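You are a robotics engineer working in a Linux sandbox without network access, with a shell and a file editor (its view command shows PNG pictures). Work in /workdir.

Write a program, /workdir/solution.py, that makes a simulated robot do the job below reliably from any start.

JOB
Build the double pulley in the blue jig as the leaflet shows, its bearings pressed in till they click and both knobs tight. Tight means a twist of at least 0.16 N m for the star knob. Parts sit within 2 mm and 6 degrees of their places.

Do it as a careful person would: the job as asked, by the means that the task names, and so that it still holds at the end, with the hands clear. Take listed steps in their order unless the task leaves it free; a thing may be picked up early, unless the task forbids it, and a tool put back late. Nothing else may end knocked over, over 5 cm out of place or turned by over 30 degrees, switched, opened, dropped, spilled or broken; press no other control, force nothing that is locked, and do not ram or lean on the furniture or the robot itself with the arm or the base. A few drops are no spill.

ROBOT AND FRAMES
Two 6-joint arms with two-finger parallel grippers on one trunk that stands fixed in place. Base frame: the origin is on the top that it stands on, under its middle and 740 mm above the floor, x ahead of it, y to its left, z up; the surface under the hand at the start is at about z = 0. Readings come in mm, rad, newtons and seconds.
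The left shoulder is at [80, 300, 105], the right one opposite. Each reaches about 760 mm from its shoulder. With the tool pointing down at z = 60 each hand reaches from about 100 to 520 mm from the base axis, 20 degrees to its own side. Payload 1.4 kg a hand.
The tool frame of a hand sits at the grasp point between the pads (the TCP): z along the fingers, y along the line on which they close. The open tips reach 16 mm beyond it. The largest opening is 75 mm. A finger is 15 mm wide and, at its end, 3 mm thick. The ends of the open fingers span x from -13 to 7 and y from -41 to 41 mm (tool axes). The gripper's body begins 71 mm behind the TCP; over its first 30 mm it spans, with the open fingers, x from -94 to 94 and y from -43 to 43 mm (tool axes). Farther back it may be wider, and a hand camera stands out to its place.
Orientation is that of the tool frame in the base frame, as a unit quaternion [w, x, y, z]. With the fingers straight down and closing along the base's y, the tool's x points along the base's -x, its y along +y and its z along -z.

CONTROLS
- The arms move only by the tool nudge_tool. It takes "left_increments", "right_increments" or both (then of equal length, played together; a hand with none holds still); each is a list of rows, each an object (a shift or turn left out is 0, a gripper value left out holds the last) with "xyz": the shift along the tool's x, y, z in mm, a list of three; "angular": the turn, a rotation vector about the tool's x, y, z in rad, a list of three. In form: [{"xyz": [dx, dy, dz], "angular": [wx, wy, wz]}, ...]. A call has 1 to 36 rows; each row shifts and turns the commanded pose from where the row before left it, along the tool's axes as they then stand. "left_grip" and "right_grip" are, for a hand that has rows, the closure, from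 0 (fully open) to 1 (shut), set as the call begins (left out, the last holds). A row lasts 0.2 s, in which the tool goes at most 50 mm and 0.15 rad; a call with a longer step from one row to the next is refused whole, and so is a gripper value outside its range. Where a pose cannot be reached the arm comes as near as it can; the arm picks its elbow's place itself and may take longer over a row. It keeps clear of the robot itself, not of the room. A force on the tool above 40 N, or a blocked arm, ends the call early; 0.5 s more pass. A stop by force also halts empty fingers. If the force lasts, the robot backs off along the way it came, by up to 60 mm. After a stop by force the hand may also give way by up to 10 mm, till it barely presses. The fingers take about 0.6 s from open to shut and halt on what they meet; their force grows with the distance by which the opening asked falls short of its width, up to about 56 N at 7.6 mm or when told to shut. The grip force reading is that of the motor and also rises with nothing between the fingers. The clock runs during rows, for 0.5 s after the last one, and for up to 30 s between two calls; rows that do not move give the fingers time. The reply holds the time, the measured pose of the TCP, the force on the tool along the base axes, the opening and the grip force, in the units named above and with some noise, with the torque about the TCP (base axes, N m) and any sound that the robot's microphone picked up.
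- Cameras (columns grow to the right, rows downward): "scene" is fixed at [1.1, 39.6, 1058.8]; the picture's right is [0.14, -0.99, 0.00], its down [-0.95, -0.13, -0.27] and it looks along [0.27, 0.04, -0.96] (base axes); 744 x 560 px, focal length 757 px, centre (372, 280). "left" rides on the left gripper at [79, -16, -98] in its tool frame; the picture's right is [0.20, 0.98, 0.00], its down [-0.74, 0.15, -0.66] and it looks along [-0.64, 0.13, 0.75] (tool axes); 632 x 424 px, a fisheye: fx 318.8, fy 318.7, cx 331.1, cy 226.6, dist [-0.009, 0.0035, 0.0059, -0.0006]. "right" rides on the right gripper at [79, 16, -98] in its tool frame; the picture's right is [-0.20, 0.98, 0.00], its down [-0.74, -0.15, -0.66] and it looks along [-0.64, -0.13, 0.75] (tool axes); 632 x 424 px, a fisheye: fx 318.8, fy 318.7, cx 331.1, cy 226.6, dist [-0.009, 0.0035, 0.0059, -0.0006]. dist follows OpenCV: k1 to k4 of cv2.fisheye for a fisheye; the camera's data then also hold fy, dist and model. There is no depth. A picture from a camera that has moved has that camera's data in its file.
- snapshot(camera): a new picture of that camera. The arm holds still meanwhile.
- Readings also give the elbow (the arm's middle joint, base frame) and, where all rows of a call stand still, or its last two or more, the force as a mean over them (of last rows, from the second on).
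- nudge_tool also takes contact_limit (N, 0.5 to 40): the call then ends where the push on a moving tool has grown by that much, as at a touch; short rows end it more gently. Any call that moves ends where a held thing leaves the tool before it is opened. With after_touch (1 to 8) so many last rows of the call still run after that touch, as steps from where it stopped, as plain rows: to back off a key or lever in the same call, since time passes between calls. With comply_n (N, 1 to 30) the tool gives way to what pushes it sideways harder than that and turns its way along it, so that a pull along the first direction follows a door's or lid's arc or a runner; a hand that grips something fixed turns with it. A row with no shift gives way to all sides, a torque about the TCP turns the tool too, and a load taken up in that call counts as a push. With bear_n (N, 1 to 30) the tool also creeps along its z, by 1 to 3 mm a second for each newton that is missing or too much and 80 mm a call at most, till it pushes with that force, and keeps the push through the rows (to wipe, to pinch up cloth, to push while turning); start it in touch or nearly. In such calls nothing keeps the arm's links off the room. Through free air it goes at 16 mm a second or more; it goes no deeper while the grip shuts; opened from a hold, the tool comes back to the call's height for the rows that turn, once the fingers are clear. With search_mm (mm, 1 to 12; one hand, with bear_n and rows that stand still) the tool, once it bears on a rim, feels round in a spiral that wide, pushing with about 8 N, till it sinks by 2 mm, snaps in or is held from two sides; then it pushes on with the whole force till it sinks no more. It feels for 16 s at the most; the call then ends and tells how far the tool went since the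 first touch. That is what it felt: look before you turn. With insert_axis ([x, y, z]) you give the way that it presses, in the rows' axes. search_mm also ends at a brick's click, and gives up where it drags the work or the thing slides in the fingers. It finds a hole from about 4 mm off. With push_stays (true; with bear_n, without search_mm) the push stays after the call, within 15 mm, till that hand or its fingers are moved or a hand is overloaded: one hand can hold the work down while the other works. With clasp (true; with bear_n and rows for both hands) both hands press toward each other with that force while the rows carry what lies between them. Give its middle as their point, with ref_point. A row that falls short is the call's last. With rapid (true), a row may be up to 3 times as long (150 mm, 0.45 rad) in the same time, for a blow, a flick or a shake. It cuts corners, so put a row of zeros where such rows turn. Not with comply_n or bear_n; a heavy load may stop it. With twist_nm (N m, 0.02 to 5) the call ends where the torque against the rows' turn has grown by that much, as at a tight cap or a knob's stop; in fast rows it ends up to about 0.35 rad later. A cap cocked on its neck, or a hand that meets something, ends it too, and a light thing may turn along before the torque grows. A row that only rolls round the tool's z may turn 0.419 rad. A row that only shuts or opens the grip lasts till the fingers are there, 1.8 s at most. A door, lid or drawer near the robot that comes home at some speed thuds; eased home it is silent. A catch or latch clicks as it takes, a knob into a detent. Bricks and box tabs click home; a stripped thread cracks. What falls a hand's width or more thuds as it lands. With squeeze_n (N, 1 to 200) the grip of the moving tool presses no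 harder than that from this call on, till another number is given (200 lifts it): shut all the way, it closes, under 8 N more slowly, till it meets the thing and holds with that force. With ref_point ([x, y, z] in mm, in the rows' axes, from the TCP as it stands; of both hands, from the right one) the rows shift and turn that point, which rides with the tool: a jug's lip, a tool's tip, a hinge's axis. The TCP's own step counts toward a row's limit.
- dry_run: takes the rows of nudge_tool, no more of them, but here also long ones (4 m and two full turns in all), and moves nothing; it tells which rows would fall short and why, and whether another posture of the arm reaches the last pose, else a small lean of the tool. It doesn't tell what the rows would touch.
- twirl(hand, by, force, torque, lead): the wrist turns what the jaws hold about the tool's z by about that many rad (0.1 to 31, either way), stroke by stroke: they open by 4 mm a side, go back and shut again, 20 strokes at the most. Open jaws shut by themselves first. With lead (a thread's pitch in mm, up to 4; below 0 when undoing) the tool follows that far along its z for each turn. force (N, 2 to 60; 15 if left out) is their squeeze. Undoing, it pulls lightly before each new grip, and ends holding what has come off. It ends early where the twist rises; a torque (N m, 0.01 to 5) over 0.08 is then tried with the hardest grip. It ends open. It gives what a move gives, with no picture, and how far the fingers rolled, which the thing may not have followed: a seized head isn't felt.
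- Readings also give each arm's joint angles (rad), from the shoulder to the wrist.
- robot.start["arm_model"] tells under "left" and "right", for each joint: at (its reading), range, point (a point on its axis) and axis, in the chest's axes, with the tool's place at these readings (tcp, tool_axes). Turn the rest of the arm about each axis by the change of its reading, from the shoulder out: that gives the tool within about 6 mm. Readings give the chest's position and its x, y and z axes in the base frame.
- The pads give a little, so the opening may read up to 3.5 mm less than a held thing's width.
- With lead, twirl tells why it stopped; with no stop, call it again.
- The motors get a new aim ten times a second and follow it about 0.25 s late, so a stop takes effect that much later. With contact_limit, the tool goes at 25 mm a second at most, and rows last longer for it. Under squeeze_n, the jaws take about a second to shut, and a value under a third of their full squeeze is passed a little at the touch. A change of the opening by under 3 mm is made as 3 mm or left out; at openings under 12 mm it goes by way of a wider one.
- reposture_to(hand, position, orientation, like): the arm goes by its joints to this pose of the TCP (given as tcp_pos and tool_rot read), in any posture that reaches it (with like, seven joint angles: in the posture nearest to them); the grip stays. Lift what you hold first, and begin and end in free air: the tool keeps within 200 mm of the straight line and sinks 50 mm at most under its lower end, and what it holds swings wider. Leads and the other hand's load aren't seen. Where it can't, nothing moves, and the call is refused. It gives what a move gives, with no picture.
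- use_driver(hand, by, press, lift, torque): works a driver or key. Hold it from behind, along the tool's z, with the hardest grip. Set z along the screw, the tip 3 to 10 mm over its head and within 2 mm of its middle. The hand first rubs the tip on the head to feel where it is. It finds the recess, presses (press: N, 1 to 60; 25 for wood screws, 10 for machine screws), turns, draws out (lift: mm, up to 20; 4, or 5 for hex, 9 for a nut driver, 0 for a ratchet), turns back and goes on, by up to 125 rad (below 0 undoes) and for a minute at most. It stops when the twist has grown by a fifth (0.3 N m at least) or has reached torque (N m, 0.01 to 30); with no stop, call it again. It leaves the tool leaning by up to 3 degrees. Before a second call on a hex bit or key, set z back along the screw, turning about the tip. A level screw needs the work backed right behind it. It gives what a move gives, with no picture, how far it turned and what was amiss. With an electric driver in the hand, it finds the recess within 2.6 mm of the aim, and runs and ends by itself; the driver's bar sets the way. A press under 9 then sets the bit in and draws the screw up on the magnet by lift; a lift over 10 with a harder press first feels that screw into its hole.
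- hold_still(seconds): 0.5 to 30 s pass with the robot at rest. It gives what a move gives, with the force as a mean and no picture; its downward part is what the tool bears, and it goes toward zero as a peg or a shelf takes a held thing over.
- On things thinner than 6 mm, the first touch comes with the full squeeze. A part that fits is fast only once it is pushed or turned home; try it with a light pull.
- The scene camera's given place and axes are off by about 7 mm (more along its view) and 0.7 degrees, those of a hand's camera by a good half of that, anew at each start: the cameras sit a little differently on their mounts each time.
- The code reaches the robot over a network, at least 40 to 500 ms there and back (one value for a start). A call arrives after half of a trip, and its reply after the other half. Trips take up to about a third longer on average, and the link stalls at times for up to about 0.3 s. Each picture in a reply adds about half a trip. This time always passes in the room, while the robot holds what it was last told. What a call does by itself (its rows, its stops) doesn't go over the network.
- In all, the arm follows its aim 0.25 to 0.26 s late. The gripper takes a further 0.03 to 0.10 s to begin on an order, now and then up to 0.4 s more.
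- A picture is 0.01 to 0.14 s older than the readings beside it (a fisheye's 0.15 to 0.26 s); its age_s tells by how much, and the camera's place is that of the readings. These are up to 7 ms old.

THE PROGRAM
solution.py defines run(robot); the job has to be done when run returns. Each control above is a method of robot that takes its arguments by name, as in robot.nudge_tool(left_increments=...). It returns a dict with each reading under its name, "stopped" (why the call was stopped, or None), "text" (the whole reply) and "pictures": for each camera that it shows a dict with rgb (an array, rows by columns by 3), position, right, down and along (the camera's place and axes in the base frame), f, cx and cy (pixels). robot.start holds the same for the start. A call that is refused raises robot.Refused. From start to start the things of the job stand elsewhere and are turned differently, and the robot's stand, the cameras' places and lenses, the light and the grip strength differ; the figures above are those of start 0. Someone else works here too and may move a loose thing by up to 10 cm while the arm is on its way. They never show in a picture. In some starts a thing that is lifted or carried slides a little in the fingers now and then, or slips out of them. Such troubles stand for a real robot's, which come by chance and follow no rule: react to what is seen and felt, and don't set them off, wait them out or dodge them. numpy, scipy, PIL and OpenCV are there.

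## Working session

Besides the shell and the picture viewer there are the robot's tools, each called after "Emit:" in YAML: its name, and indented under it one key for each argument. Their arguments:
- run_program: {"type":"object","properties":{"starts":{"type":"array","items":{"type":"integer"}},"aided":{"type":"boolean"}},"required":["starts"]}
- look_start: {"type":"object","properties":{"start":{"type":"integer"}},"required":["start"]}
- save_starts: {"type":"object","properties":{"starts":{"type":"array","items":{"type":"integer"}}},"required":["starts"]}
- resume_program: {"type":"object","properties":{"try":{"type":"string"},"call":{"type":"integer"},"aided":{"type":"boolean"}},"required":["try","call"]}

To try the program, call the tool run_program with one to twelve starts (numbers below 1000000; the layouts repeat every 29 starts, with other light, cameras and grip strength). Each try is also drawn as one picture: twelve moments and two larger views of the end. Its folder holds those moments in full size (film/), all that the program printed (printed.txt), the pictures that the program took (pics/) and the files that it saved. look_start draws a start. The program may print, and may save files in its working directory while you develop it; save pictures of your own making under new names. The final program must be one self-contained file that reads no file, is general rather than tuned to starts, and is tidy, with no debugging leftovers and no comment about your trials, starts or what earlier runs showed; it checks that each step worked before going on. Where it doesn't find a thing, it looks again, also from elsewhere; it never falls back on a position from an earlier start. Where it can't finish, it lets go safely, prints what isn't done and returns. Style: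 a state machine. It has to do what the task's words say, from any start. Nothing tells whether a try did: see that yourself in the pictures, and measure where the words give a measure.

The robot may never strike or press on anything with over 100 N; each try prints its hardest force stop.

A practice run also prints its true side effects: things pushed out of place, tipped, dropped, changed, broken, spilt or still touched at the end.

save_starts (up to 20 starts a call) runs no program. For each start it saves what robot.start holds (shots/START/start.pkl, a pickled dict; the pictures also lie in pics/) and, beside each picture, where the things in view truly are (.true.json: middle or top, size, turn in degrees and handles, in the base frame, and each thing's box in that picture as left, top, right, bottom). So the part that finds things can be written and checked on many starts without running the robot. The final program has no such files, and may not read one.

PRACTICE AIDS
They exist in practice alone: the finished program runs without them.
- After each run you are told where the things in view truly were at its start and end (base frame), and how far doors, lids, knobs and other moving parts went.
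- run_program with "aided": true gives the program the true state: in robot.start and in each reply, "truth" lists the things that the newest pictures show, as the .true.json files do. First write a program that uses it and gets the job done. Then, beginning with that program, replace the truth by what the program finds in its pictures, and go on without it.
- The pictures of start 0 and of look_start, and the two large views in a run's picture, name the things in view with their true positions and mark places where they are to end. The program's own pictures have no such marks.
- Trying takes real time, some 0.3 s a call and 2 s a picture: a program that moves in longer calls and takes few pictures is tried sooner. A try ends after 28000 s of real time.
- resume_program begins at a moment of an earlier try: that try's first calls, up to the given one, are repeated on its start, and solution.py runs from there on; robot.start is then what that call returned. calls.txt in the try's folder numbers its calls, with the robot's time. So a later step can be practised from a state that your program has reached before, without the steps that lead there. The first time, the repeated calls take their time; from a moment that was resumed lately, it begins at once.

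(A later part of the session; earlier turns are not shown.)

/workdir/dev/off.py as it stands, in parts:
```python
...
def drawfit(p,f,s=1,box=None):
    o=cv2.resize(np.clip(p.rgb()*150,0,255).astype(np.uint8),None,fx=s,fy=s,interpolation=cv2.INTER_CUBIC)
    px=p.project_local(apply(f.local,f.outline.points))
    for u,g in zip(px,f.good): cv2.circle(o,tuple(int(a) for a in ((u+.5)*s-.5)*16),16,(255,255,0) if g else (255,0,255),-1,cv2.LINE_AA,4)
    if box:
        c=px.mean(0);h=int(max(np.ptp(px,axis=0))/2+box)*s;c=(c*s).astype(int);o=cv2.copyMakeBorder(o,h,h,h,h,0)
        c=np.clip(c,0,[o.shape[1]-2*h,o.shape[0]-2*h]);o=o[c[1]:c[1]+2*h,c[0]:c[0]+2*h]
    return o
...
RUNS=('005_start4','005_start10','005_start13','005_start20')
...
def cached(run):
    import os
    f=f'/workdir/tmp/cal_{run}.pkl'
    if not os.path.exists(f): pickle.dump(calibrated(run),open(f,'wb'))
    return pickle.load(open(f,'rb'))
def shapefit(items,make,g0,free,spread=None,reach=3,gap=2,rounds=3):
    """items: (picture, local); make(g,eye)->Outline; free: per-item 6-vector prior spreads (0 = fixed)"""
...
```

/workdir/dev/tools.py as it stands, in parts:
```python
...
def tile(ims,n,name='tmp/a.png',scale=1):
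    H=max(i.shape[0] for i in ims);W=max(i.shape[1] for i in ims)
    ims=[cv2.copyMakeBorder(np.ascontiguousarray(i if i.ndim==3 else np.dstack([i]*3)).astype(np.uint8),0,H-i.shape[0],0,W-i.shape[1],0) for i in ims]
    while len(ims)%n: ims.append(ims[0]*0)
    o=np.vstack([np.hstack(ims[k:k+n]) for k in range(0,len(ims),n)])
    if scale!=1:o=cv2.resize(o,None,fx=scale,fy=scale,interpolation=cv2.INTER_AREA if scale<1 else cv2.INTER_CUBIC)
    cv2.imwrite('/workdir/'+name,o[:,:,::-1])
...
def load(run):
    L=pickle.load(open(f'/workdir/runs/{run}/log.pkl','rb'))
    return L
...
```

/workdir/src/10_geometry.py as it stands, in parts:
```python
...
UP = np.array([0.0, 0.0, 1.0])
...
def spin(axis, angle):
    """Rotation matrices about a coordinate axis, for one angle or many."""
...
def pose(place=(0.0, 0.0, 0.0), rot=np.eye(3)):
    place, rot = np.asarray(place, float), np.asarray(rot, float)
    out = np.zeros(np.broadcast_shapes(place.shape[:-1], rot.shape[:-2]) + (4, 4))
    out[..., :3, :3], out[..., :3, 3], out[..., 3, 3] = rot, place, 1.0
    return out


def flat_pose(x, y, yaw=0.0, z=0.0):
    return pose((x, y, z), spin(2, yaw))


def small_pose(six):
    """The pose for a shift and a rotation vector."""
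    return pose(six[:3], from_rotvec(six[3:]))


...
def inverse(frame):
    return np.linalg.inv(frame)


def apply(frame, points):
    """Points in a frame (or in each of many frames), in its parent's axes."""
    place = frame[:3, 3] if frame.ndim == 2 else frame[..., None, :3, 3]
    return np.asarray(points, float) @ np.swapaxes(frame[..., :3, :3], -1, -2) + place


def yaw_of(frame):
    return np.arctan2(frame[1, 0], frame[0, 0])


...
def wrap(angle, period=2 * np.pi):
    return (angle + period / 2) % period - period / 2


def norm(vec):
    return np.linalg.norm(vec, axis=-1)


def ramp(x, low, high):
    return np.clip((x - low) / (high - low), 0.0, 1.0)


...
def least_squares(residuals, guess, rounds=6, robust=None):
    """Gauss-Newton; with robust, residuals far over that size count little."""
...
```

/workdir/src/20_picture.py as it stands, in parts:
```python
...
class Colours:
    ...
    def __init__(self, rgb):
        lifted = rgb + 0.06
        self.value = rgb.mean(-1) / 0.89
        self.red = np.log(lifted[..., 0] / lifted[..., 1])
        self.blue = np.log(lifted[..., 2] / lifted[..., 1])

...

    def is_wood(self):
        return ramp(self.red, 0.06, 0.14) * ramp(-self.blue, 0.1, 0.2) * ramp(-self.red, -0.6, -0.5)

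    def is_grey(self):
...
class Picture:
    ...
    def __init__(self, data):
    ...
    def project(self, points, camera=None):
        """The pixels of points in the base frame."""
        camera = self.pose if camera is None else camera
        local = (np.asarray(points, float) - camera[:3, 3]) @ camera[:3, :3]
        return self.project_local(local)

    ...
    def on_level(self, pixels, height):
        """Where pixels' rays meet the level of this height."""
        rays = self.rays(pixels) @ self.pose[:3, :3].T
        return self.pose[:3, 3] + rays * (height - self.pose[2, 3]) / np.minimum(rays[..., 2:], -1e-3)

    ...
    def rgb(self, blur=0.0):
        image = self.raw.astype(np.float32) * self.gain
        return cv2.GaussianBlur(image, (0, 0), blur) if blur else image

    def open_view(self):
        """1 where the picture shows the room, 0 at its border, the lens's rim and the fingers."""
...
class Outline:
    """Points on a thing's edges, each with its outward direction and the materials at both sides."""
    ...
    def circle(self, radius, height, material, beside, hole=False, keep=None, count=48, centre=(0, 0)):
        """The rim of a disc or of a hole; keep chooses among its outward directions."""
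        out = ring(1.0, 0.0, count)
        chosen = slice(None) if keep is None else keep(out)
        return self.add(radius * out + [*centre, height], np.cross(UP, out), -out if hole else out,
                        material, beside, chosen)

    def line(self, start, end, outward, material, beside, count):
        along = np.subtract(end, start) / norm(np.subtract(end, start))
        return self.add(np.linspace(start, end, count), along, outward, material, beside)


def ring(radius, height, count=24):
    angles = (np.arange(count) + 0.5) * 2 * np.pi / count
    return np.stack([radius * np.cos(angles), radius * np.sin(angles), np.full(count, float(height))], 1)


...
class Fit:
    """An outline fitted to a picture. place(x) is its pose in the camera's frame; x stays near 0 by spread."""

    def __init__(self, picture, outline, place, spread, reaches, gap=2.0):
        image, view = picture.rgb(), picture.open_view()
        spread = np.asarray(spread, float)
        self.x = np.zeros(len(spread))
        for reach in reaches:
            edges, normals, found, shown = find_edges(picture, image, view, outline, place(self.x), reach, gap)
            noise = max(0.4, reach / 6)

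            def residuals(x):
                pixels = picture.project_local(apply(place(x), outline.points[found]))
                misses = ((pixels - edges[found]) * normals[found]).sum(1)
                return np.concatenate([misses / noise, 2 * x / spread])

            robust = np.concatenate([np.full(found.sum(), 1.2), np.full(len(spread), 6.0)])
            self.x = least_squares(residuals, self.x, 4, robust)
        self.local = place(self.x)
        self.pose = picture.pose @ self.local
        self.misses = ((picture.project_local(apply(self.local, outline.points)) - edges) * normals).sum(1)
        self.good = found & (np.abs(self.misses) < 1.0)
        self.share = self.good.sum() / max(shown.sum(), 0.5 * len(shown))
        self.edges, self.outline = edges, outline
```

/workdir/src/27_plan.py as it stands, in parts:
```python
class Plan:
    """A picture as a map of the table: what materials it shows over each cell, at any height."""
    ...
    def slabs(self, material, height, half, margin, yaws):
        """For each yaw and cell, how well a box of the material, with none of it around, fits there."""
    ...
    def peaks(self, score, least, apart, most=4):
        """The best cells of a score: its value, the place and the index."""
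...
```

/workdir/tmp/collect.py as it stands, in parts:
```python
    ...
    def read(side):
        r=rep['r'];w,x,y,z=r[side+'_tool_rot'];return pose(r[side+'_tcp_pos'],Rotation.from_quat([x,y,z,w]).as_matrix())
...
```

View /workdir/tmp/a.png

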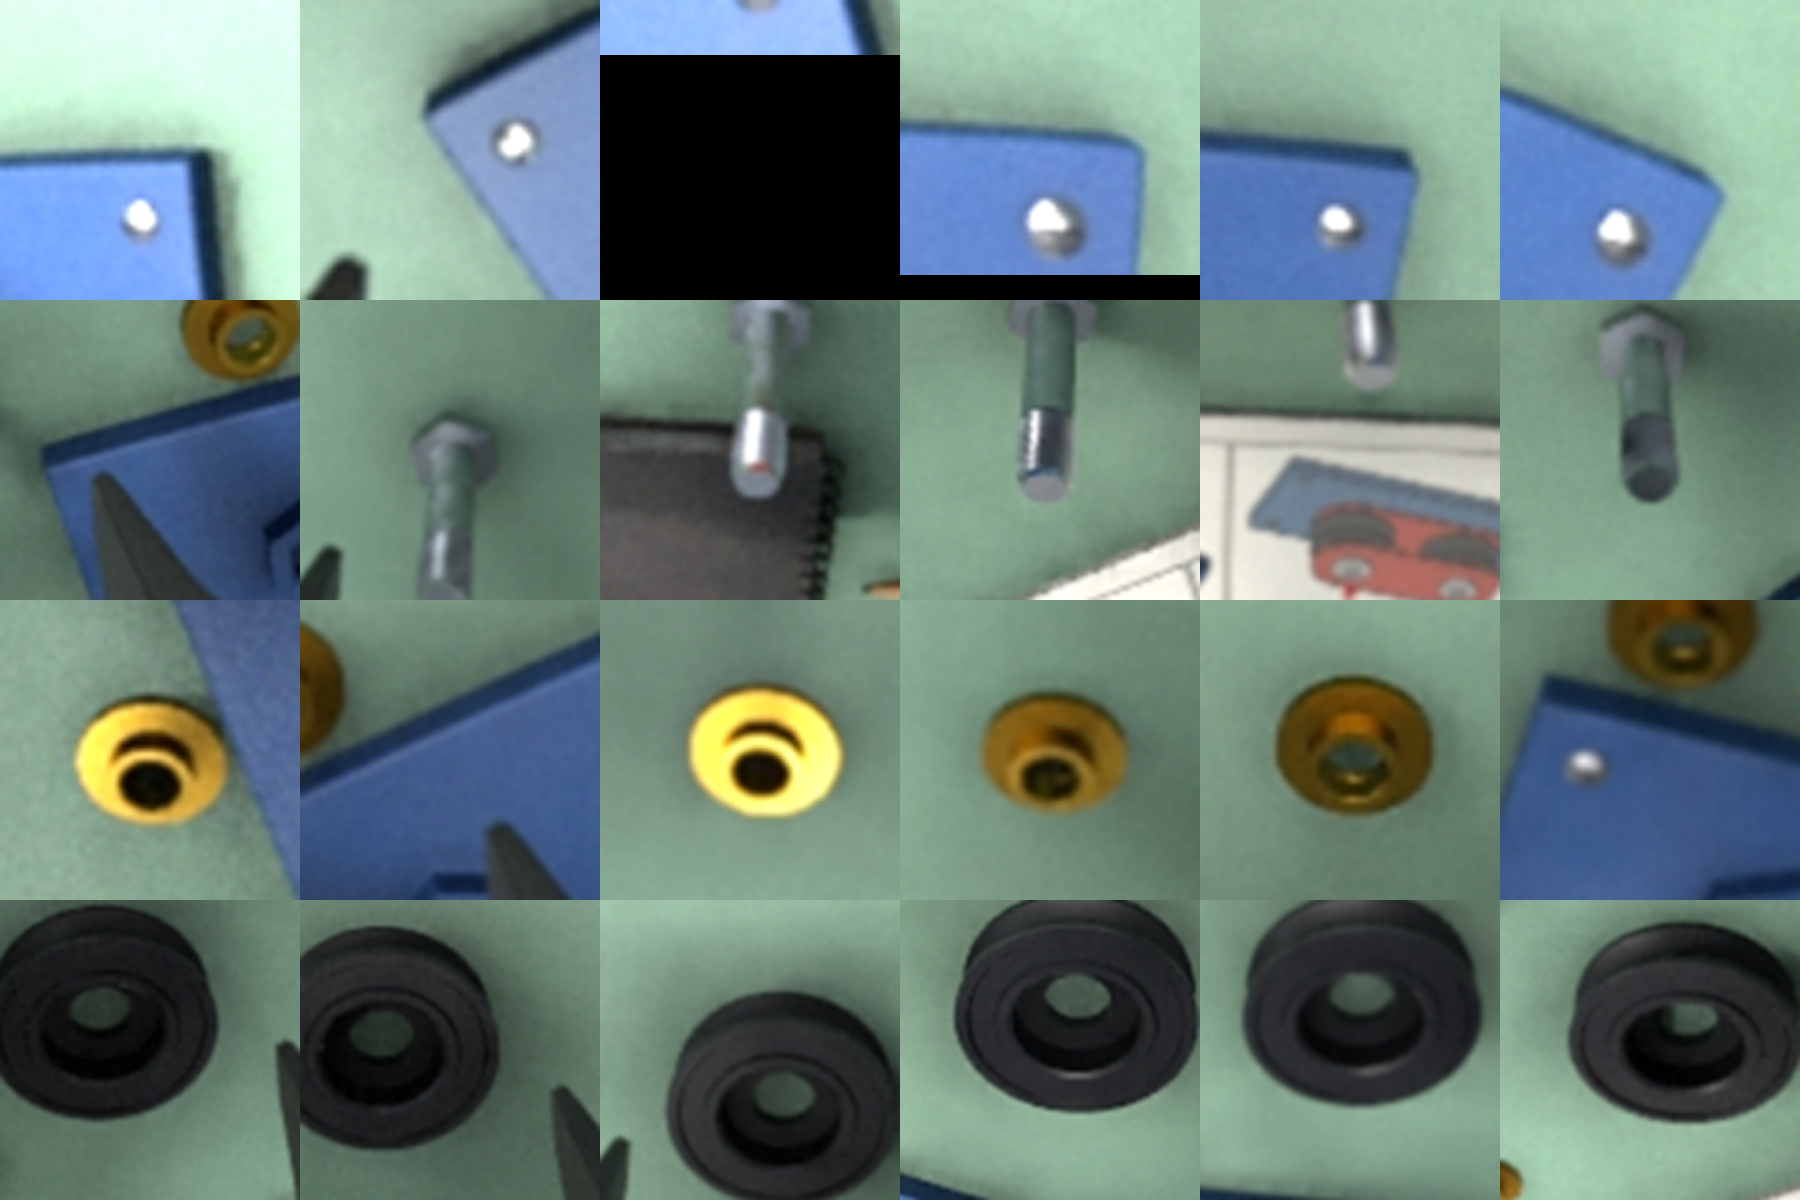

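View /workdir/tmp/b.png

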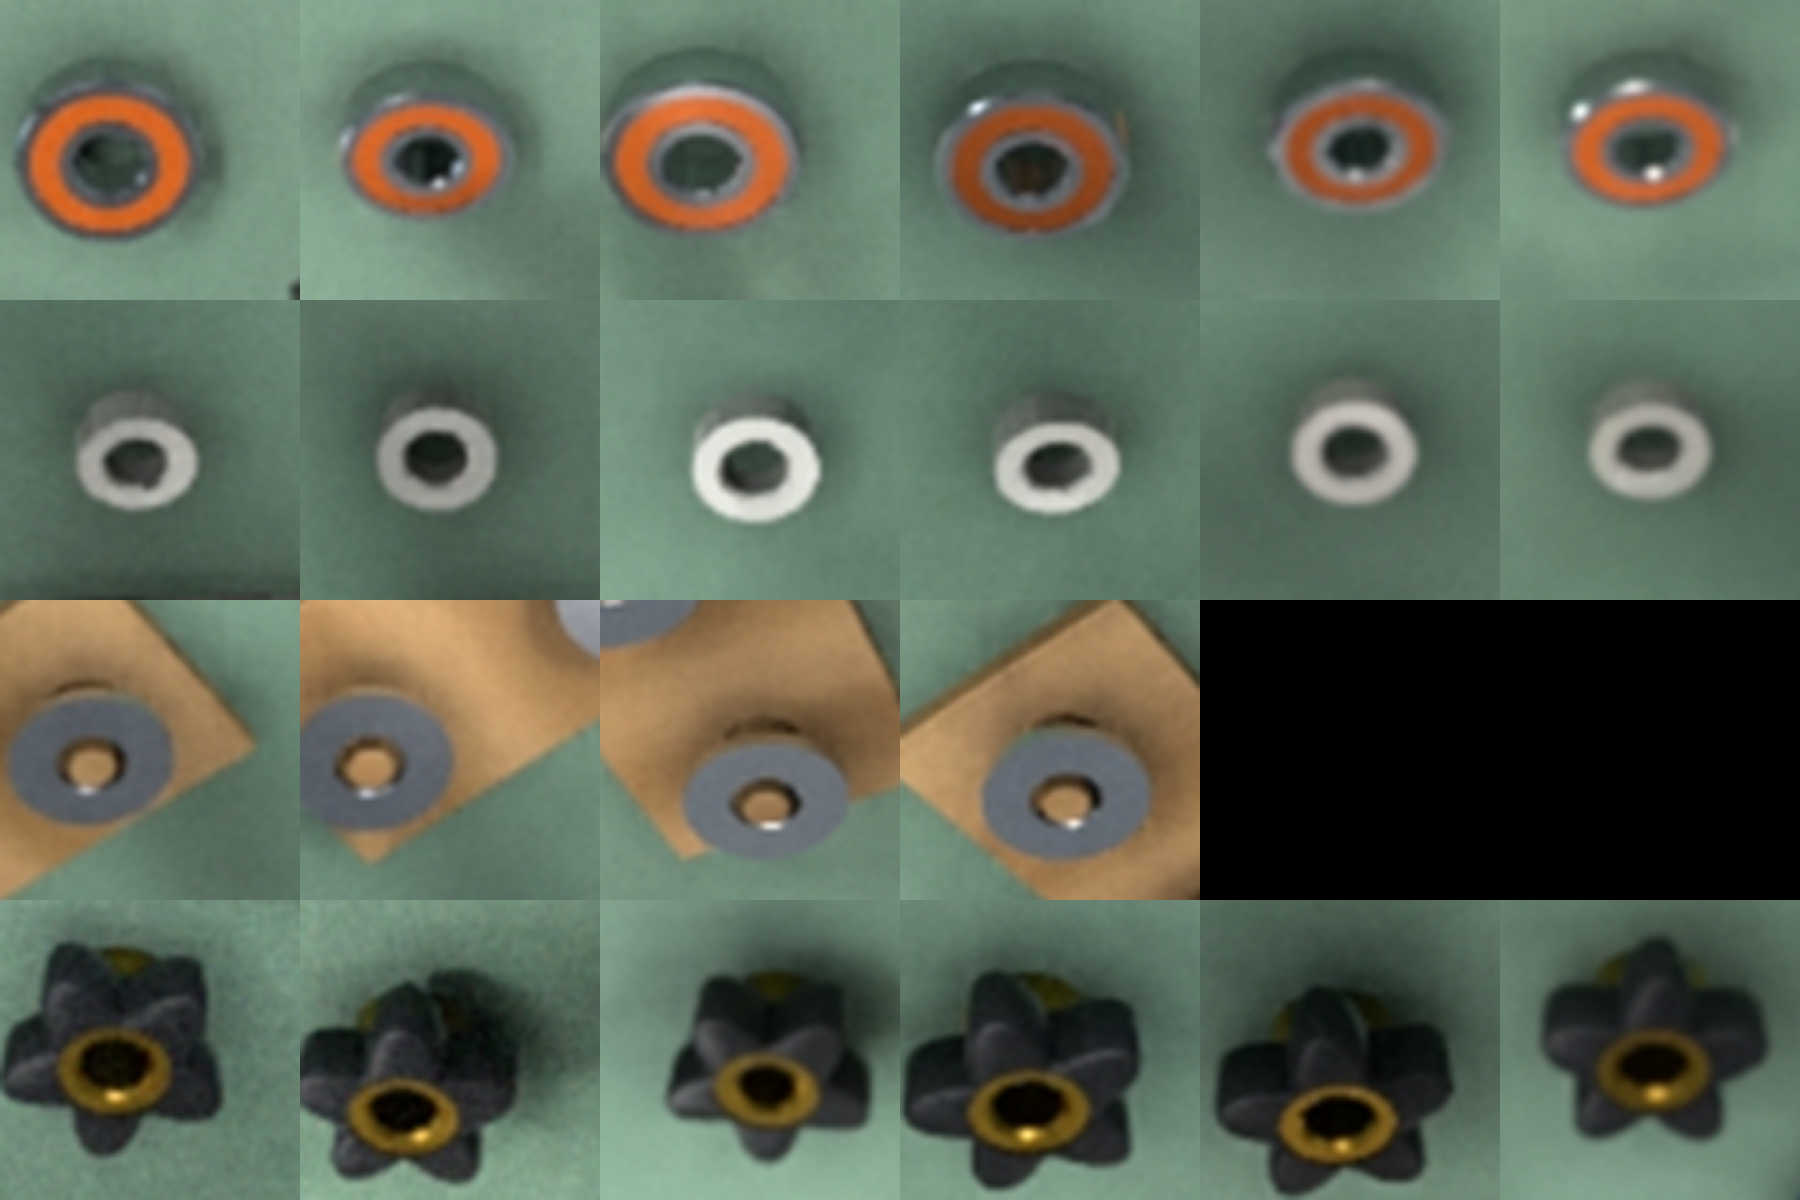

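```bash
cd /workdir; cat > tmp/v.py <<'E'
exec(open('/workdir/dev/off.py').read())
ims=[]
for run in RUNS:
  V,st,jig,models=cached(run)
  # leaflet plane: bottom edge ~180 behind jig
  best=[]
  for p in V:
    c=apply(jig,[[205,-150,45]])[0];px=p.project(c);d=norm(c-p.pose[:3,3])
    u,v=px.astype(int)
    if 30<u<600 and 30<v<340 and not p.hidden[v-15:v+15,u-25:u+25].any(): best.append((d,p.n,p))
  for d,n,p in sorted(best,key=lambda t:t[:2])[:2]:
    a,b=np.meshgrid(np.arange(260,-260,-.55),np.arange(170,-50,-.55));P=np.stack([180+b*.5,a,b*.866],-1)
    px=p.project(apply(jig,P.reshape(-1,3))).reshape(a.shape+(2,)).astype(np.float32)
    ims.append(np.clip(cv2.remap(p.rgb(),px,None,cv2.INTER_CUBIC)*130,0,255))
tile(ims[:8],2)
E
python tmp/v.py
```

```text
(no output)
```

View /workdir/tmp/a.png

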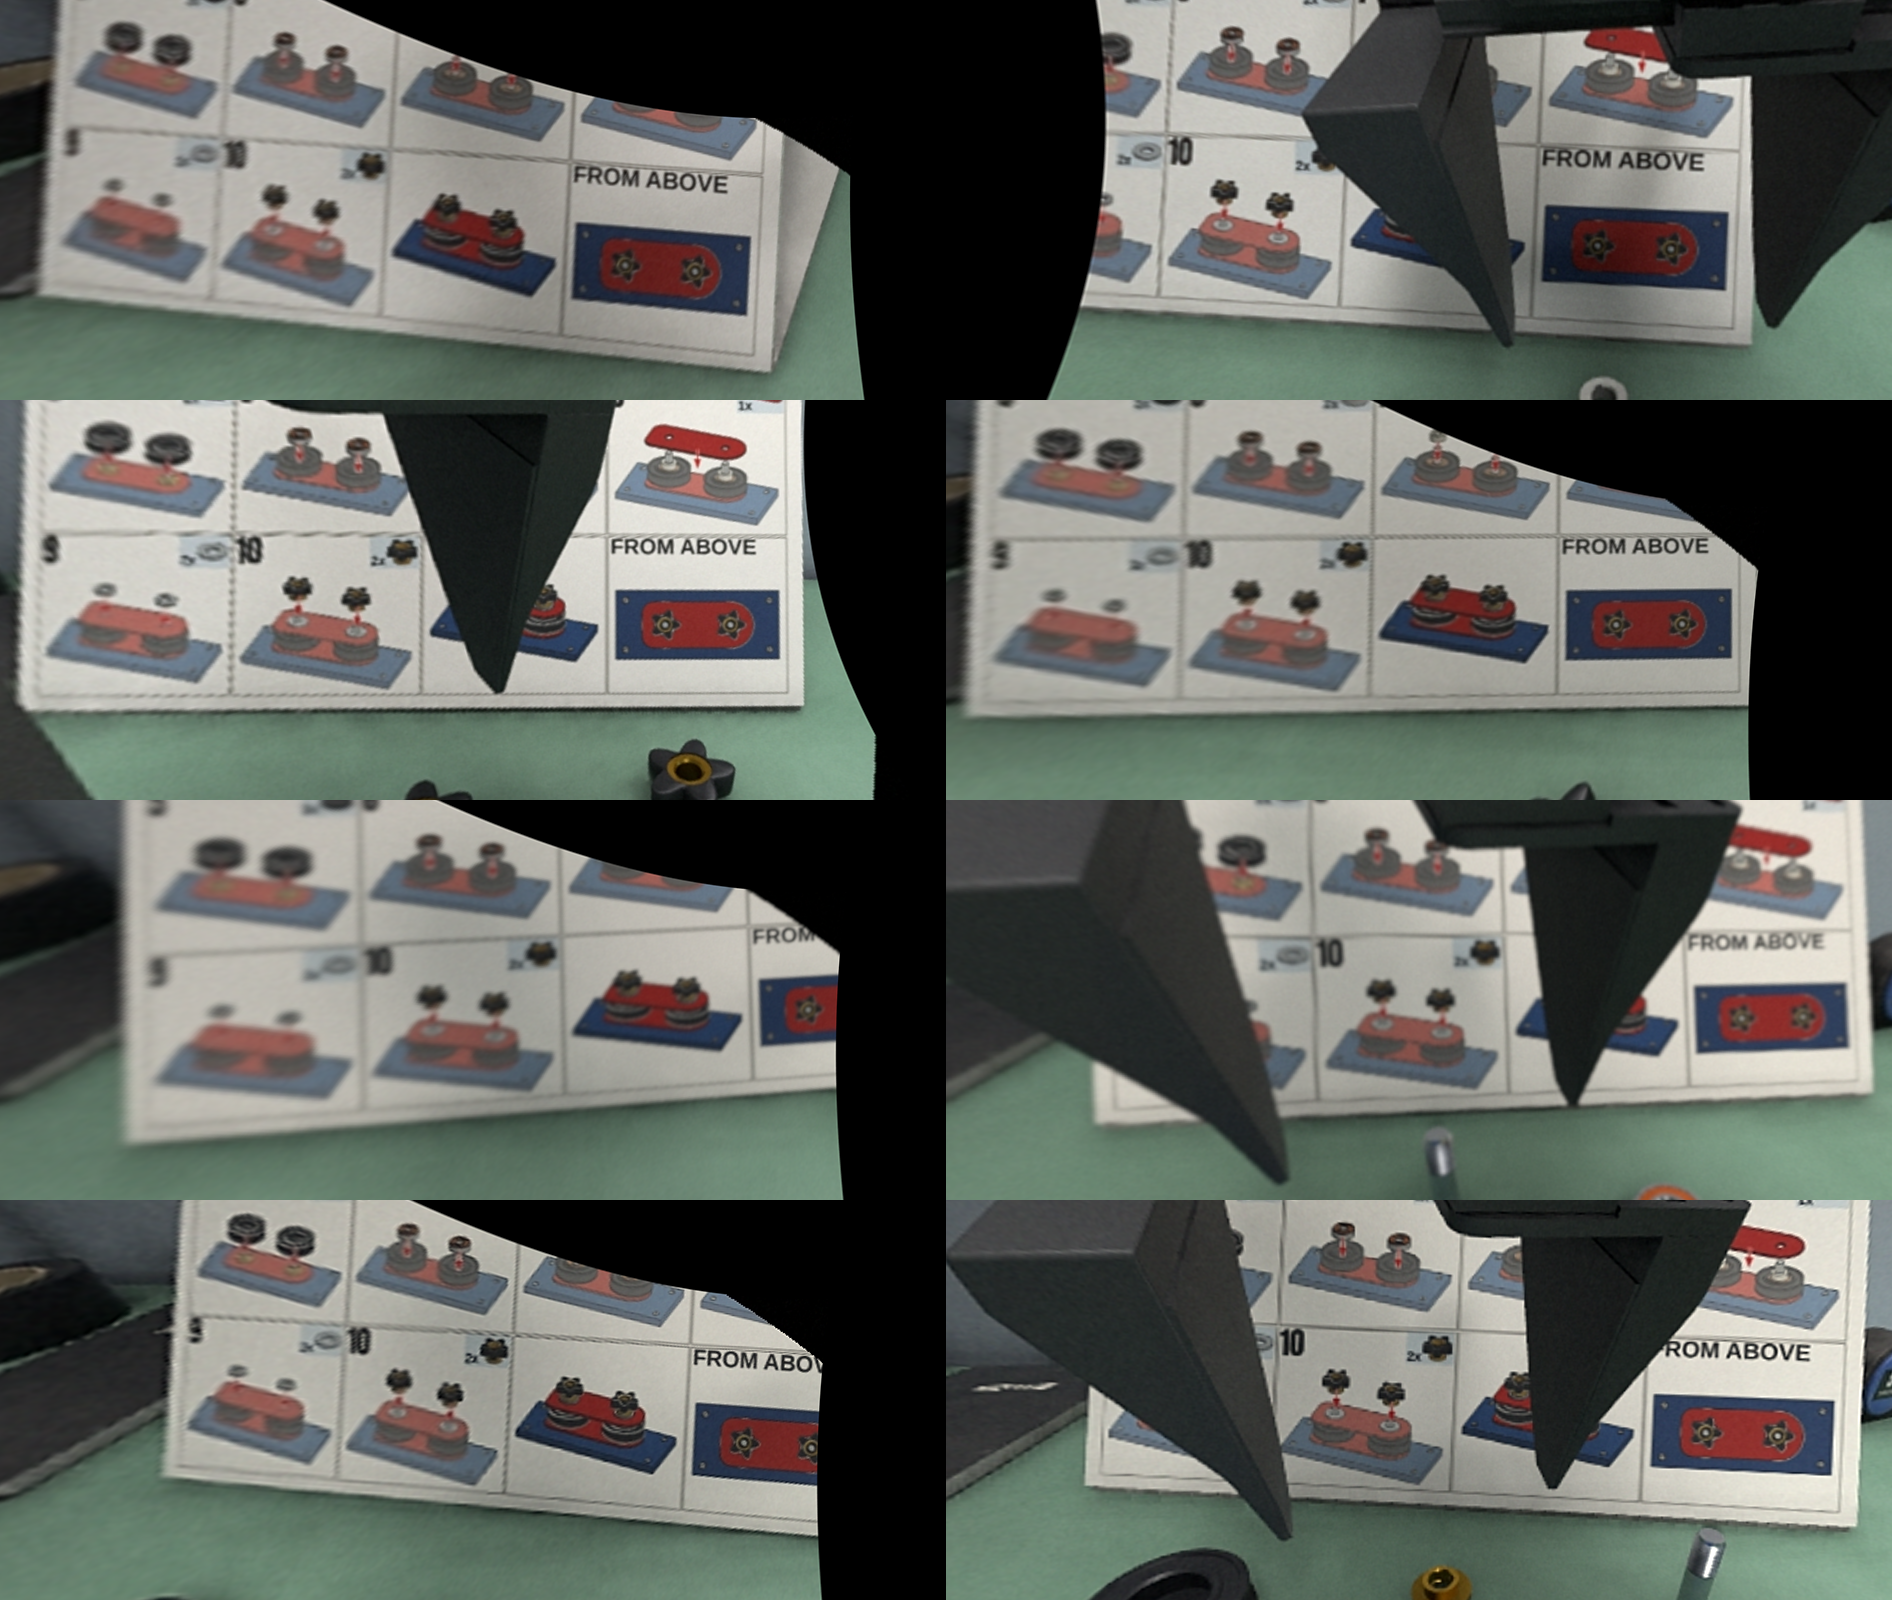

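```bash
cd /workdir; cat > src/30_jig.py <<'E'
# ----------------------------------------------------------------------------
# The jig. Its frame lies on the table under its middle, x away from the robot.
# ----------------------------------------------------------------------------

JIG_HALF = np.array([42.35, 101.0])
JIG_TOP = 8.2
COLLAR_TOP = 14.5
AXLES = np.array([[0.0, 40.5, 0.0], [0.0, -40.5, 0.0]])
JIG_CORNERS = np.array([[x * JIG_HALF[0], y * JIG_HALF[1], JIG_TOP] for x, y in ((1, 1), (-1, 1), (-1, -1), (1, -1))])
HEX_FLATS = ring(1.0, 0.0, 6)


def jig_outline(eye, inner_edges, collars):
    """The jig's edges as seen from a point in its frame; the first 96 points are its silhouette, side by side."""
    outline, facing = Outline(), []
    for start, end in zip(JIG_CORNERS, np.roll(JIG_CORNERS, -1, 0)):
        along = (end - start) / norm(end - start)
        outward = np.cross(along, UP)
        slope = (eye - start) @ outward / eye[2]
        drop = JIG_TOP * UP * (slope > 0)
        outline.line(start + 4 * along - drop, end - 4 * along - drop, outward, 'jig', 'table', 24)
        if slope > 0.3 and inner_edges:
            facing.append((start + 4 * along - 0.1 * outward, end - 4 * along - 0.1 * outward, outward, 16))
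    for axle in AXLES if collars else ():
        for outward in HEX_FLATS:
            middle, along = axle + 15.15 * outward + COLLAR_TOP * UP, 5 * np.cross(UP, outward)
            if (eye - middle) @ outward > 0.35 * eye[2]:
                facing.append((middle - along, middle + along, outward, 5))
    for start, end, outward, count in facing:
        outline.line(start, end, outward, 'jig', 'darker', count)
    return outline


def fit_jig(picture, jig, shift, turn, reaches, collars=True):
    """The jig in a picture, if it may be so far off its pose."""
    start = inverse(picture.pose) @ jig
    eye, spread = apply(inverse(jig), picture.pose[:3, 3]), [shift] * 3 + [turn] * 3
    fit = Fit(picture, jig_outline(eye, False, False), lambda x: start @ small_pose(x), spread, reaches, 2.5)
    outline = jig_outline(inverse(fit.local)[:3, 3], True, collars)
    fit = Fit(picture, outline, lambda x: start @ small_pose(x), spread, (2, 2), 1.5, fit.x)
    fit.sides = fit.good[:96].reshape(4, 24).sum(1)
    return fit


def find_jig(picture):
    """The jig's fit in a picture from a roughly known place, or None."""
    plan = Plan(picture, (60, -400), (620, 400), 5.0)
    yaws = np.radians(np.arange(-90, 90, 7.5))
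    scores = plan.slabs('jig', JIG_TOP, JIG_HALF, 20, yaws) * ramp(plan.ring('table', 0, 60, 125, 0.6), 0.1, 0.6)
    for _, place, index in plan.peaks(scores.max(0), 0.35, 100, 2):
        jig = flat_pose(*place, yaws[scores[(slice(None), *index)].argmax()])
        fit = fit_jig(picture, jig, 12, 0.06, (20, 12, 7, 4))
        if fit.sides.min() >= 6 and fit.sides.sum() >= 50 and fit.pose[2, 2] > 0.98 and abs(fit.pose[2, 3]) < 50:
            return fit
    return None


E
rm src/30_things.py
python - <<'E'
s=open('/workdir/src/20_picture.py').read()
s=s.replace("def __init__(self, picture, outline, place, spread, reaches, gap=2.0):","def __init__(self, picture, outline, place, spread, reaches, gap=2.0, guess=None):")
s=s.replace("self.x = np.zeros(len(spread))\n","self.x = np.zeros(len(spread)) if guess is None else guess\n")
s=s.replace("""    def is_wood(self):
        return ramp(self.red, 0.06, 0.14) * ramp(-self.blue, 0.1, 0.2) * ramp(-self.red, -0.6, -0.5)
""","""    def is_glare(self):
        return ramp(self.value, 1.45, 1.7) * ramp(self.red, -0.15, -0.08)

    def is_wood(self):
        return ramp(self.red, 0.06, 0.14) * ramp(-self.blue, 0.1, 0.2) * ramp(-self.red, -0.6, -0.5)
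""")
open('/workdir/src/20_picture.py','w').write(s)
E
cat > src/35_parts.py <<'E'
# ----------------------------------------------------------------------------
# The parts. A part's frame lies in the middle of its underside, z up.
# ----------------------------------------------------------------------------

class Kind:
    """A kind of part: its measures, how it shows on a map of the table, and its edges."""

    name = ''
    radius = height = 0.0
    rests_at = 0.0
    period = None
    least_score = 0.25
    least_share = 0.55

    def score(self, plan):
        """For each cell, how much the map looks like this part standing there."""
        raise NotImplementedError

    def outline(self, eye):
        """The part's edges as seen from a point in its frame."""
        raise NotImplementedError

    def guesses(self, plan):
        return [(score, flat_pose(*place, 0.0, self.rests_at))
                for score, place, _ in plan.peaks(self.score(plan), self.least_score, 1.5 * self.radius)]

    def fit(self, picture, part, spread, reaches):
        """The part in a picture, if it may be off its pose by spread: shifts and turns in its own axes."""
        start, spread = inverse(picture.pose) @ part, np.array(spread, float)
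        free = np.eye(6)[(spread > 0) & ((np.arange(6) < 5) | (self.period is not None))]
        outline = self.outline(inverse(start)[:3, 3])
        return Fit(picture, outline, lambda x: start @ small_pose(x @ free), free @ spread, reaches, 1.5)


def facing(eye, least):
    """Chooses the outward directions that point toward an eye by more than least."""
    return lambda out: out[:, :2] @ eye[:2] > least * norm(eye[:2])


def averted(eye, least):
    return facing(-eye, least)


class Bolt(Kind):
    name, radius, height, period = 'axle bolt', 10.0, 51.0, np.pi / 3
    least_score, least_share = 0.15, 0.45

    def score(self, plan):
        head = ramp(plan.ring('steel', 6.4, 5, 8.5), 0.15, 0.7) * plan.ring('table', 3, 14, 19, 0.6)
        return head * plan.ring('grey black', 45, 0, 4) * (1 - 0.7 * plan.ring('grey black', 47, 10.5, 13.5))

    def outline(self, eye):
        outline = Outline()
        for outward in HEX_FLATS:
            if outward @ eye > -0.85 * norm(eye[:2]) or norm(eye[:2]) < 0.05 * eye[2]:
                middle, along = 8.5 * outward + 6.2 * UP, 3.4 * np.cross(UP, outward)
                outline.line(middle - along, middle + along, outward, 'steel', 'other', 5)
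        across = np.cross(UP, eye) / norm(eye[:2])
        for outward in (across, -across):
            outline.line(4.9 * outward + 38 * UP, 4.9 * outward + 49 * UP, outward, 'grey black', 'other', 6)
        return outline.circle(4.4, 50.8, 'grey black', 'other', keep=averted(eye, 0.4), count=20)


class Plate(Kind):
    name, radius, height, rests_at, period = 'side plate', 67.0, 3.0, 16.0, 2 * np.pi
    least_score = 0.5
    holes = np.array([[40.5, 0, 0], [-40.5, 0, 0]])
    shape = np.array([28.0, 68.5, 65.5, 18.0, 5.7])

    def guesses(self, plan):
        coarse = Plan(plan.picture, plan.cells[0, 0], plan.cells[-1, -1], 5.0)
        yaws = np.radians(np.arange(-180, 0, 7.5))
        scores = coarse.slabs('paint', 19, (64, 27), 12, yaws)
        return [(score, flat_pose(*place, yaws[scores[(slice(None), *index)].argmax()] + turn, self.rests_at))
                for score, place, index in coarse.peaks(scores.max(0), self.least_score, 55, 3) for turn in (0, np.pi)]

    def outline(self, eye):
        half, nose, tail, corner, hole = self.shape
        edge = Outline().circle(half, 3, 'paint', 'other', keep=lambda out: out[:, 0] > 0, count=32, centre=(nose - half, 0))
        edge.line((-tail, corner - half + 2, 3), (-tail, half - corner - 2, 3), (-1, 0, 0), 'paint', 'other', 5)
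        for sign in (-1, 1):
            edge.line((corner - tail, sign * half, 3), (nose - half, sign * half, 3), (0, sign, 0), 'paint', 'other', 16)
            edge.circle(corner, 3, 'paint', 'other', keep=lambda out: (out[:, 0] < 0) & (sign * out[:, 1] > 0),
                        count=24, centre=(corner - tail, sign * (half - corner)))
        edge.points[((eye - edge.points) * edge.outward).sum(1) > 0, 2] = 0
        for centre in self.holes:
            edge.circle(hole, 3, 'paint', 'other', True, facing(eye - centre, 0.0), 16, centre[:2])
        return edge


class Bush(Kind):
    name, radius, height = 'flanged bush', 13.0, 9.0
    shape = np.array([13.0, 2.0, 5.5, 9.0])

    def score(self, plan):
        flange = plan.ring('brass', 2, 8, 12) + 0.6 * plan.ring('glare', 2, 8, 12) * ramp(plan.ring('brass', 5, 0, 14), 0, 0.1)
        return flange * plan.ring('table', 0, 17, 22, 0.6)

    def outline(self, eye):
        rim, flange, hole, top = self.shape
        outline = Outline().circle(rim, 0, 'brass glare', 'other', keep=facing(eye, 0))
        outline.circle(rim, flange, 'brass glare', 'other', keep=lambda out: averted(eye, 0)(out) & ~averted(eye, 0.85)(out))
        return outline.circle(hole, top, 'brass glare', 'darker', True, count=16)


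class Wheel(Kind):
    name, radius, height = 'pulley wheel', 29.0, 16.0
    least_score = 0.45
    shape = np.array([29.0, 16.0, 29.0, 0.0])

    def score(self, plan):
        return plan.ring('black', 16, 17, 27) * plan.ring('table', 8, 37, 44, 0.6)

    def outline(self, eye):
        rim, top, lower_rim, bottom = self.shape
        outline = Outline().circle(rim, top, 'black', 'other', keep=averted(eye, 0.05), count=64)
        return outline.circle(lower_rim, bottom, 'black', 'other', keep=facing(eye, 0.15), count=64)


class Bearing(Kind):
    name, radius, height = 'ball bearing', 14.5, 10.0
    shape = np.array([12.6, 7.8])

    def score(self, plan):
        return (plan.ring('seal', 10, 8.5, 12) * (1 - plan.ring('seal', 10, 0, 6)) * (1 - plan.ring('seal wood', 10, 15, 19))
                * ramp(plan.ring('table', 5, 21, 26, 0.6), 0.1, 0.6))

    def outline(self, eye):
        return Outline().circle(self.shape[0], 10, 'seal', 'other', count=40).circle(self.shape[1], 10, 'seal', 'other', True, count=28)


class Spacer(Kind):
    name, radius, height = 'spacer', 10.0, 8.0
    shape = np.array([10.0, 5.5])

    def score(self, plan):
        return plan.ring('white', 8, 6, 9.5) * (1 - 0.9 * plan.ring('white', 8, 0, 3.5)) * plan.ring('table', 4, 16, 21, 0.6)

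    def outline(self, eye):
        return Outline().circle(self.shape[0], 8, 'white', 'darker', count=36).circle(self.shape[1], 8, 'white', 'darker', True, count=24)


class Washer(Kind):
    name, radius, height, rests_at = 'washer', 13.5, 2.5, 16.0
    shape = np.array([13.5, 5.7])

    def score(self, plan):
        return (plan.ring('steel glare', 18.5, 7.5, 12.5) * plan.ring('wood table', 12, 18, 22, 0.6)
                * ramp(plan.ring('wood', 8, 16, 26), 0.05, 0.3))

    def outline(self, eye):
        outline = Outline().circle(self.shape[0], 2.5, 'steel glare', 'other', count=40)
        return outline.circle(self.shape[1], 2.5, 'steel glare', 'other', True, count=20)


class Knob(Kind):
    name, radius, height, period = 'star knob', 19.0, 21.0, 2 * np.pi / 5
    shape = np.array([8.8, 5.3, 21.0, 19.0, 19.0, 7.0, 4.0])

    def score(self, plan):
        return (ramp(plan.ring('brass glare', 21, 5.5, 8.5), 0.05, 0.5) * plan.ring('black', 17, 10.5, 14)
                * plan.ring('table', 10, 26, 32, 0.6))

    def outline(self, eye):
        insert, hole, top, lobe, high, low, tip = self.shape
        outline = Outline().circle(insert, top, 'brass glare', 'darker', count=28).circle(hole, top, 'brass glare', 'darker', True, count=16)
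        for out in ring(1.0, 0.0, 5):
            for keep, level in ((averted(eye, 0.1), high), (facing(eye, 0.1), low)):
                outline.circle(tip, level, 'black', 'other', keep=lambda normals: keep(normals) & (normals @ out > 0.4),
                               count=20, centre=(lobe - tip) * out[:2])
        return outline


BOLT, PLATE, BUSH, WHEEL, BEARING, SPACER, WASHER, KNOB = KINDS = (
    Bolt(), Plate(), Bush(), Wheel(), Bearing(), Spacer(), Washer(), Knob())


def settle(picture, kind, guess, reaches=(6, 3, 2)):
    """The best fit of a part that stands about at a guessed pose, whichever way it is turned."""
    turns = np.arange(3) * kind.period / 3 if kind in (BOLT, KNOB) else [0.0]
    fits = [kind.fit(picture, guess @ flat_pose(0, 0, turn), (5, 5, 0.5, 0, 0, 0.5), reaches) for turn in turns]
    return max(fits, key=lambda fit: fit.merit)


def find_parts(picture, kinds, middle, reach):
    """The parts that a picture shows within reach of a point: their kinds, scores and fits."""
    plan, found = Plan(picture, middle[:2] - reach, middle[:2] + reach, 2.0), []
    for kind in kinds:
        fits = [(score, settle(picture, kind, guess, (12, 6, 3, 2) if kind is PLATE else (5, 2)))
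                for score, guess in kind.guesses(plan)]
        for score, fit in sorted(fits, key=lambda pair: -pair[1].merit):
            if all(other is not kind or norm(fit.pose[:2, 3] - known.pose[:2, 3]) > 20 for other, _, known in found):
                found.append((kind, score, fit))
    return found


E
python - <<'E'
s=open('/workdir/src/20_picture.py').read()
s=s.replace("        self.edges, self.outline = edges, outline\n","        self.merit = (found * np.exp(-(self.misses / 0.8) ** 2)).sum() / max(shown.sum(), 0.5 * len(shown))\n        self.edges, self.outline = edges, outline\n")
s=s.replace("        image, view = picture.rgb(), picture.open_view()\n","        image, view = picture.rgb(), picture.open_view()\n")
open('/workdir/src/20_picture.py','w').write(s)
E
rm tmp/cal_*; cat >> dev/off.py <<'E'
NAMES={k.name:k for k in KINDS}
def truth_of(V,st):
    T={}
    for t in list(st.get('truth') or [])+[t for p in V for t in (p.truth or [])]:
        if t['name'] in NAMES: T[(t['name'],round(t['centre'][0]/8),round(t['centre'][1]/8))]=t
    out=[]
    for t in T.values():
        if not any(o['name']==t['name'] and norm(np.subtract(o['centre'],t['centre']))<10 for o in out): out.append(t)
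    return out
def align(pairs):
    A,B=np.array(pairs).transpose(1,0,2)
    f=lambda x:(A@spin(2,x[2])[:2,:2].T+x[:2]-B).ravel()
    x=least_squares(f,[0,0,0],4);x=least_squares(f,x,8,3.);return flat_pose(x[0],x[1],x[2])
E
cat > tmp/det.py <<'E'
exec(open('/workdir/dev/off.py').read())
import time
OUT={}
for run in RUNS:
    V,st,jig,models=cached(run);T=truth_of(V,st);R=[];t0=time.time()
    for i,p in enumerate(V):
        if p.tags['what']=='fingers': continue
        mid=p.on_level(np.array([316,120.]),0)
        for k,sc,f in find_parts(p,KINDS,mid,300): R.append(dict(i=i,k=k.name,sc=sc,pose=f.pose,share=f.share,merit=f.merit,d=norm(f.local[:3,3]),n=f.good.sum(),local=f.local))
    pairs=[]
    for r in R:
        c=[t for t in T if t['name']==r['k'] and norm(r['pose'][:2,3]-t['centre'][:2])<45]
        if len(c)==1 and r['share']>.6 and r['k']!='side plate': pairs.append((r['pose'][:2,3],c[0]['centre'][:2]))
    W=align(pairs)
    for r in R:
        w=W@r['pose'];c=min([t for t in T if t['name']==r['k']],key=lambda t:norm(w[:2,3]-t['centre'][:2]));r['err']=w[:2,3]-c['centre'][:2];r['t']=c;r['w']=w
    OUT[run]=(R,W,T);print(run,len(T),(time.time()-t0)/len(V))
pickle.dump(OUT,open('tmp/det.pkl','wb'))
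E
cat > tmp/det2.py <<'E'
exec(open('/workdir/dev/off.py').read())
OUT=pickle.load(open('tmp/det.pkl','rb'));R=[dict(r,run=run) for run in OUT for r in OUT[run][0]]
for k in NAMES:
    G=[r for r in R if r['k']==k and norm(r['err'])<12];B=[r for r in R if r['k']==k and norm(r['err'])>=12];N=[r for r in G if r['d']<260]
    q=lambda L,key,ps:np.percentile([r[key] for r in L],ps) if L else ''
    print(k,len(G),'near',len(N),'sc',q(N,'sc',[5,50]),'share',q(N,'share',[5,25,50]),'err',np.percentile([norm(r['err']) for r in N],[50,90]),'dz',np.percentile([r['pose'][2,3] for r in N],[10,50,90]),'| false',len(B),q(B,'sc',[50,100]),q(B,'share',[50,90,100]))
E
python tmp/det.py; python tmp/det2.py
```

```text
005_start4 16 0.544240160992271
005_start10 16 0.47988260643822805
005_start13 16 0.5175537976351652
005_start20 16 0.4948230981826782
axle bolt 136 near 33 sc [0.35 0.79] share [0.69 0.77 0.84] err [1.45 3.86] dz [-0.07  0.12  0.22] | false 603 [0.33 0.96] [0.31 0.43 0.64]
side plate 96 near 28 sc [0.64 0.86] share [0.62 0.7  0.78] err [3.99 5.2 ] dz [15.47 15.96 16.49] | false 31 [0.54 0.69] [0.22 0.39 0.47]
flanged bush 195 near 49 sc [0.5  0.84] share [0.66 0.88 0.95] err [0.82 2.42] dz [-0.06  0.02  0.12] | false 532 [0.37 0.6 ] [0.   0.   0.57]
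pulley wheel 159 near 32 sc [0.49 0.95] share [0.68 0.89 1.  ] err [1.83 2.71] dz [-1.88 -0.24  0.23] | false 178 [0.54 0.68] [0.12 0.25 0.4 ]
ball bearing 122 near 37 sc [0.4  0.92] share [0.74 0.98 1.  ] err [1.16 2.81] dz [-0.39 -0.1   0.05] | false 2 [0.28 0.29] [0.47 0.49 0.5 ]
spacer 170 near 37 sc [0.31 0.96] share [0.51 0.87 0.98] err [1.4  2.86] dz [-0.17  0.    0.1 ] | false 250 [0.29 0.82] [0.23 0.42 0.68]
washer 72 near 26 sc [0.43 0.9 ] share [0.64 0.84 0.87] err [2.19 3.8 ] dz [15.61 15.86 16.04] | false 33 [0.29 0.65] [0.15 0.25 0.73]
star knob 212 near 56 sc [0.38 0.76] share [0.45 0.51 0.57] err [2.1  3.82] dz [-0.22 -0.08  0.03] | false 5 [0.29 0.73] [0.33 0.43 0.49]
```

```bash
cd /workdir; cat > tmp/v.py <<'E'
exec(open('/workdir/dev/off.py').read())
OUT=pickle.load(open('tmp/det.pkl','rb'));C={run:cached(run) for run in RUNS}
R=[dict(r,run=run,p=C[run][0][r['i']]) for run in OUT for r in OUT[run][0]]
ims=[]
for k in KINDS:
    N=sorted([r for r in R if r['k']==k.name and norm(r['err'])<12 and r['share']>.4],key=lambda r:r['d'])[:30]
    if k is not BOLT:
        def make(g,eye):
            if k is PLATE: k.shape=g[:5];k.holes=np.array([[g[5],0,0],[-g[5],0,0]])
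            else: k.shape=g
            return k.outline(eye)
        g0=np.r_[k.shape,40.5] if k is PLATE else k.shape.copy()
        g,sd,X,r=shapefit([(r['p'],r['local']) for r in N],make,g0,[3,3,.3,0,0,.2 if k.period else 0],[1.5]*len(g0),reach=2.5,gap=1.5);print(k.name,g,sd,r);make(g,np.array([1,1,1.]))
    for r in N[:12:2]:
        p=r['p'];f=k.fit(p,r['pose'],(3,3,.5,0,0,.2),(3,2));ims.append(cv2.resize(drawfit(p,f,4 if k is not PLATE else 2,8),(300,300)))
tile(ims[:24],6);tile(ims[24:],6,'tmp/b.png')
for run in RUNS: print([(r['t']['yaw'],np.degrees(yaw_of(r['w'])).round()) for r in OUT[run][0] if r['k']=='side plate' and norm(r['err'])<12 and r['d']<280][:8])
for run in RUNS: print([(r['t']['yaw'],np.degrees(wrap(yaw_of(r['w'])-np.radians(r['t']['yaw']),np.pi/3)).round()) for r in OUT[run][0] if r['k']=='axle bolt' and norm(r['err'])<12 and r['d']<260][:10])
for run in RUNS: print([(r['t']['yaw'],np.degrees(wrap(yaw_of(r['w'])-np.radians(r['t']['yaw']),np.pi/2.5)).round()) for r in OUT[run][0] if r['k']=='star knob' and norm(r['err'])<12 and r['d']<260][:10])
E
python tmp/v.py | sed 's/np.float64//g'
```

```text
side plate [27.78 67.88 68.11 14.12  5.43 40.11] [0.02 0.04 0.05 0.08 0.01 0.03] (2102, (0.19))
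flanged bush [13.    2.53  5.37  8.44] [0.02 0.07 0.01 0.05] (1600, (0.13))
pulley wheel [29.16 16.01 29.07  1.31] [0.08 0.44 0.08 0.48] (1690, (0.1))
ball bearing [12.37  8.03] [0.01 0.01] (2000, (0.1))
spacer [10.02  5.3 ] [0.01 0.01] (1715, (0.15))
washer [13.38  5.43] [0.01 0.01] (1683, (0.14))
star knob [ 8.76  5.99 19.19 18.45 19.42  7.73  3.8 ] [0.03 0.03 0.51 0.07 0.51 0.55 0.04] (2171, (0.19))
[(-94.0, (-94.0)), (-94.0, (86.0)), (-94.0, (-94.0)), (-94.0, (-94.0)), (-94.0, (-94.0)), (-94.0, (-93.0)), (-94.0, (-94.0)), (-94.0, (-94.0))]
[(-60.0, (-60.0)), (-60.0, (-60.0)), (-60.0, (-60.0)), (-60.0, (-60.0)), (-60.0, (-60.0)), (-60.0, (-61.0)), (-60.0, (-61.0)), (-60.0, (-60.0))]
[(-75.0, (-75.0)), (-75.0, (-75.0)), (-75.0, (-74.0)), (-75.0, (106.0)), (-75.0, (-75.0)), (-75.0, (-75.0)), (-75.0, (-75.0)), (-75.0, (105.0))]
[(-94.0, (-94.0)), (-94.0, (-93.0)), (-94.0, (-94.0)), (-94.0, (-94.0)), (-94.0, (-94.0)), (-94.0, (-94.0)), (-94.0, (-94.0)), (-94.0, (-94.0))]
[(4.0, (29.0)), (4.0, (-27.0)), (-37.0, (28.0)), (-37.0, (-27.0)), (-37.0, (-28.0)), (-37.0, (26.0)), (-37.0, (30.0))]
[(-145.0, (29.0)), (100.0, (-30.0)), (100.0, (-28.0)), (100.0, (-23.0)), (-145.0, (-28.0)), (100.0, (-29.0))]
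[(164.0, (-28.0)), (164.0, (-28.0)), (164.0, (-30.0)), (-7.0, (-30.0)), (164.0, (26.0)), (164.0, (30.0)), (164.0, (29.0)), (-7.0, (-29.0)), (164.0, (27.0))]
[(-18.0, (-28.0)), (-18.0, (29.0)), (-18.0, (26.0)), (-18.0, (-26.0)), (-114.0, (-30.0)), (-18.0, (23.0)), (-114.0, (28.0)), (-114.0, (29.0)), (-114.0, (29.0)), (-114.0, (26.0))]
[(0.0, (-36.0)), (0.0, (-36.0)), (163.0, (-31.0)), (163.0, (-19.0)), (0.0, (-31.0)), (0.0, (35.0)), (163.0, (-35.0)), (163.0, (-31.0)), (0.0, (21.0)), (0.0, (-28.0))]
[(-55.0, (-28.0)), (-55.0, (-33.0)), (-55.0, (30.0)), (-55.0, (-36.0)), (-160.0, (-36.0)), (-160.0, (-35.0)), (-55.0, (-21.0)), (-55.0, (-31.0)), (-160.0, (35.0)), (-160.0, (-34.0))]
[(48.0, (-30.0)), (48.0, (36.0)), (48.0, (35.0)), (48.0, (-36.0)), (48.0, (-32.0)), (48.0, (-36.0)), (48.0, (35.0)), (48.0, (34.0)), (48.0, (35.0)), (48.0, (-31.0))]
[(-69.0, (34.0)), (-69.0, (-35.0)), (-69.0, (32.0)), (-69.0, (28.0)), (133.0, (-35.0)), (133.0, (-36.0)), (-69.0, (30.0)), (-69.0, (-35.0)), (-69.0, (36.0)), (-69.0, (-35.0))]
```

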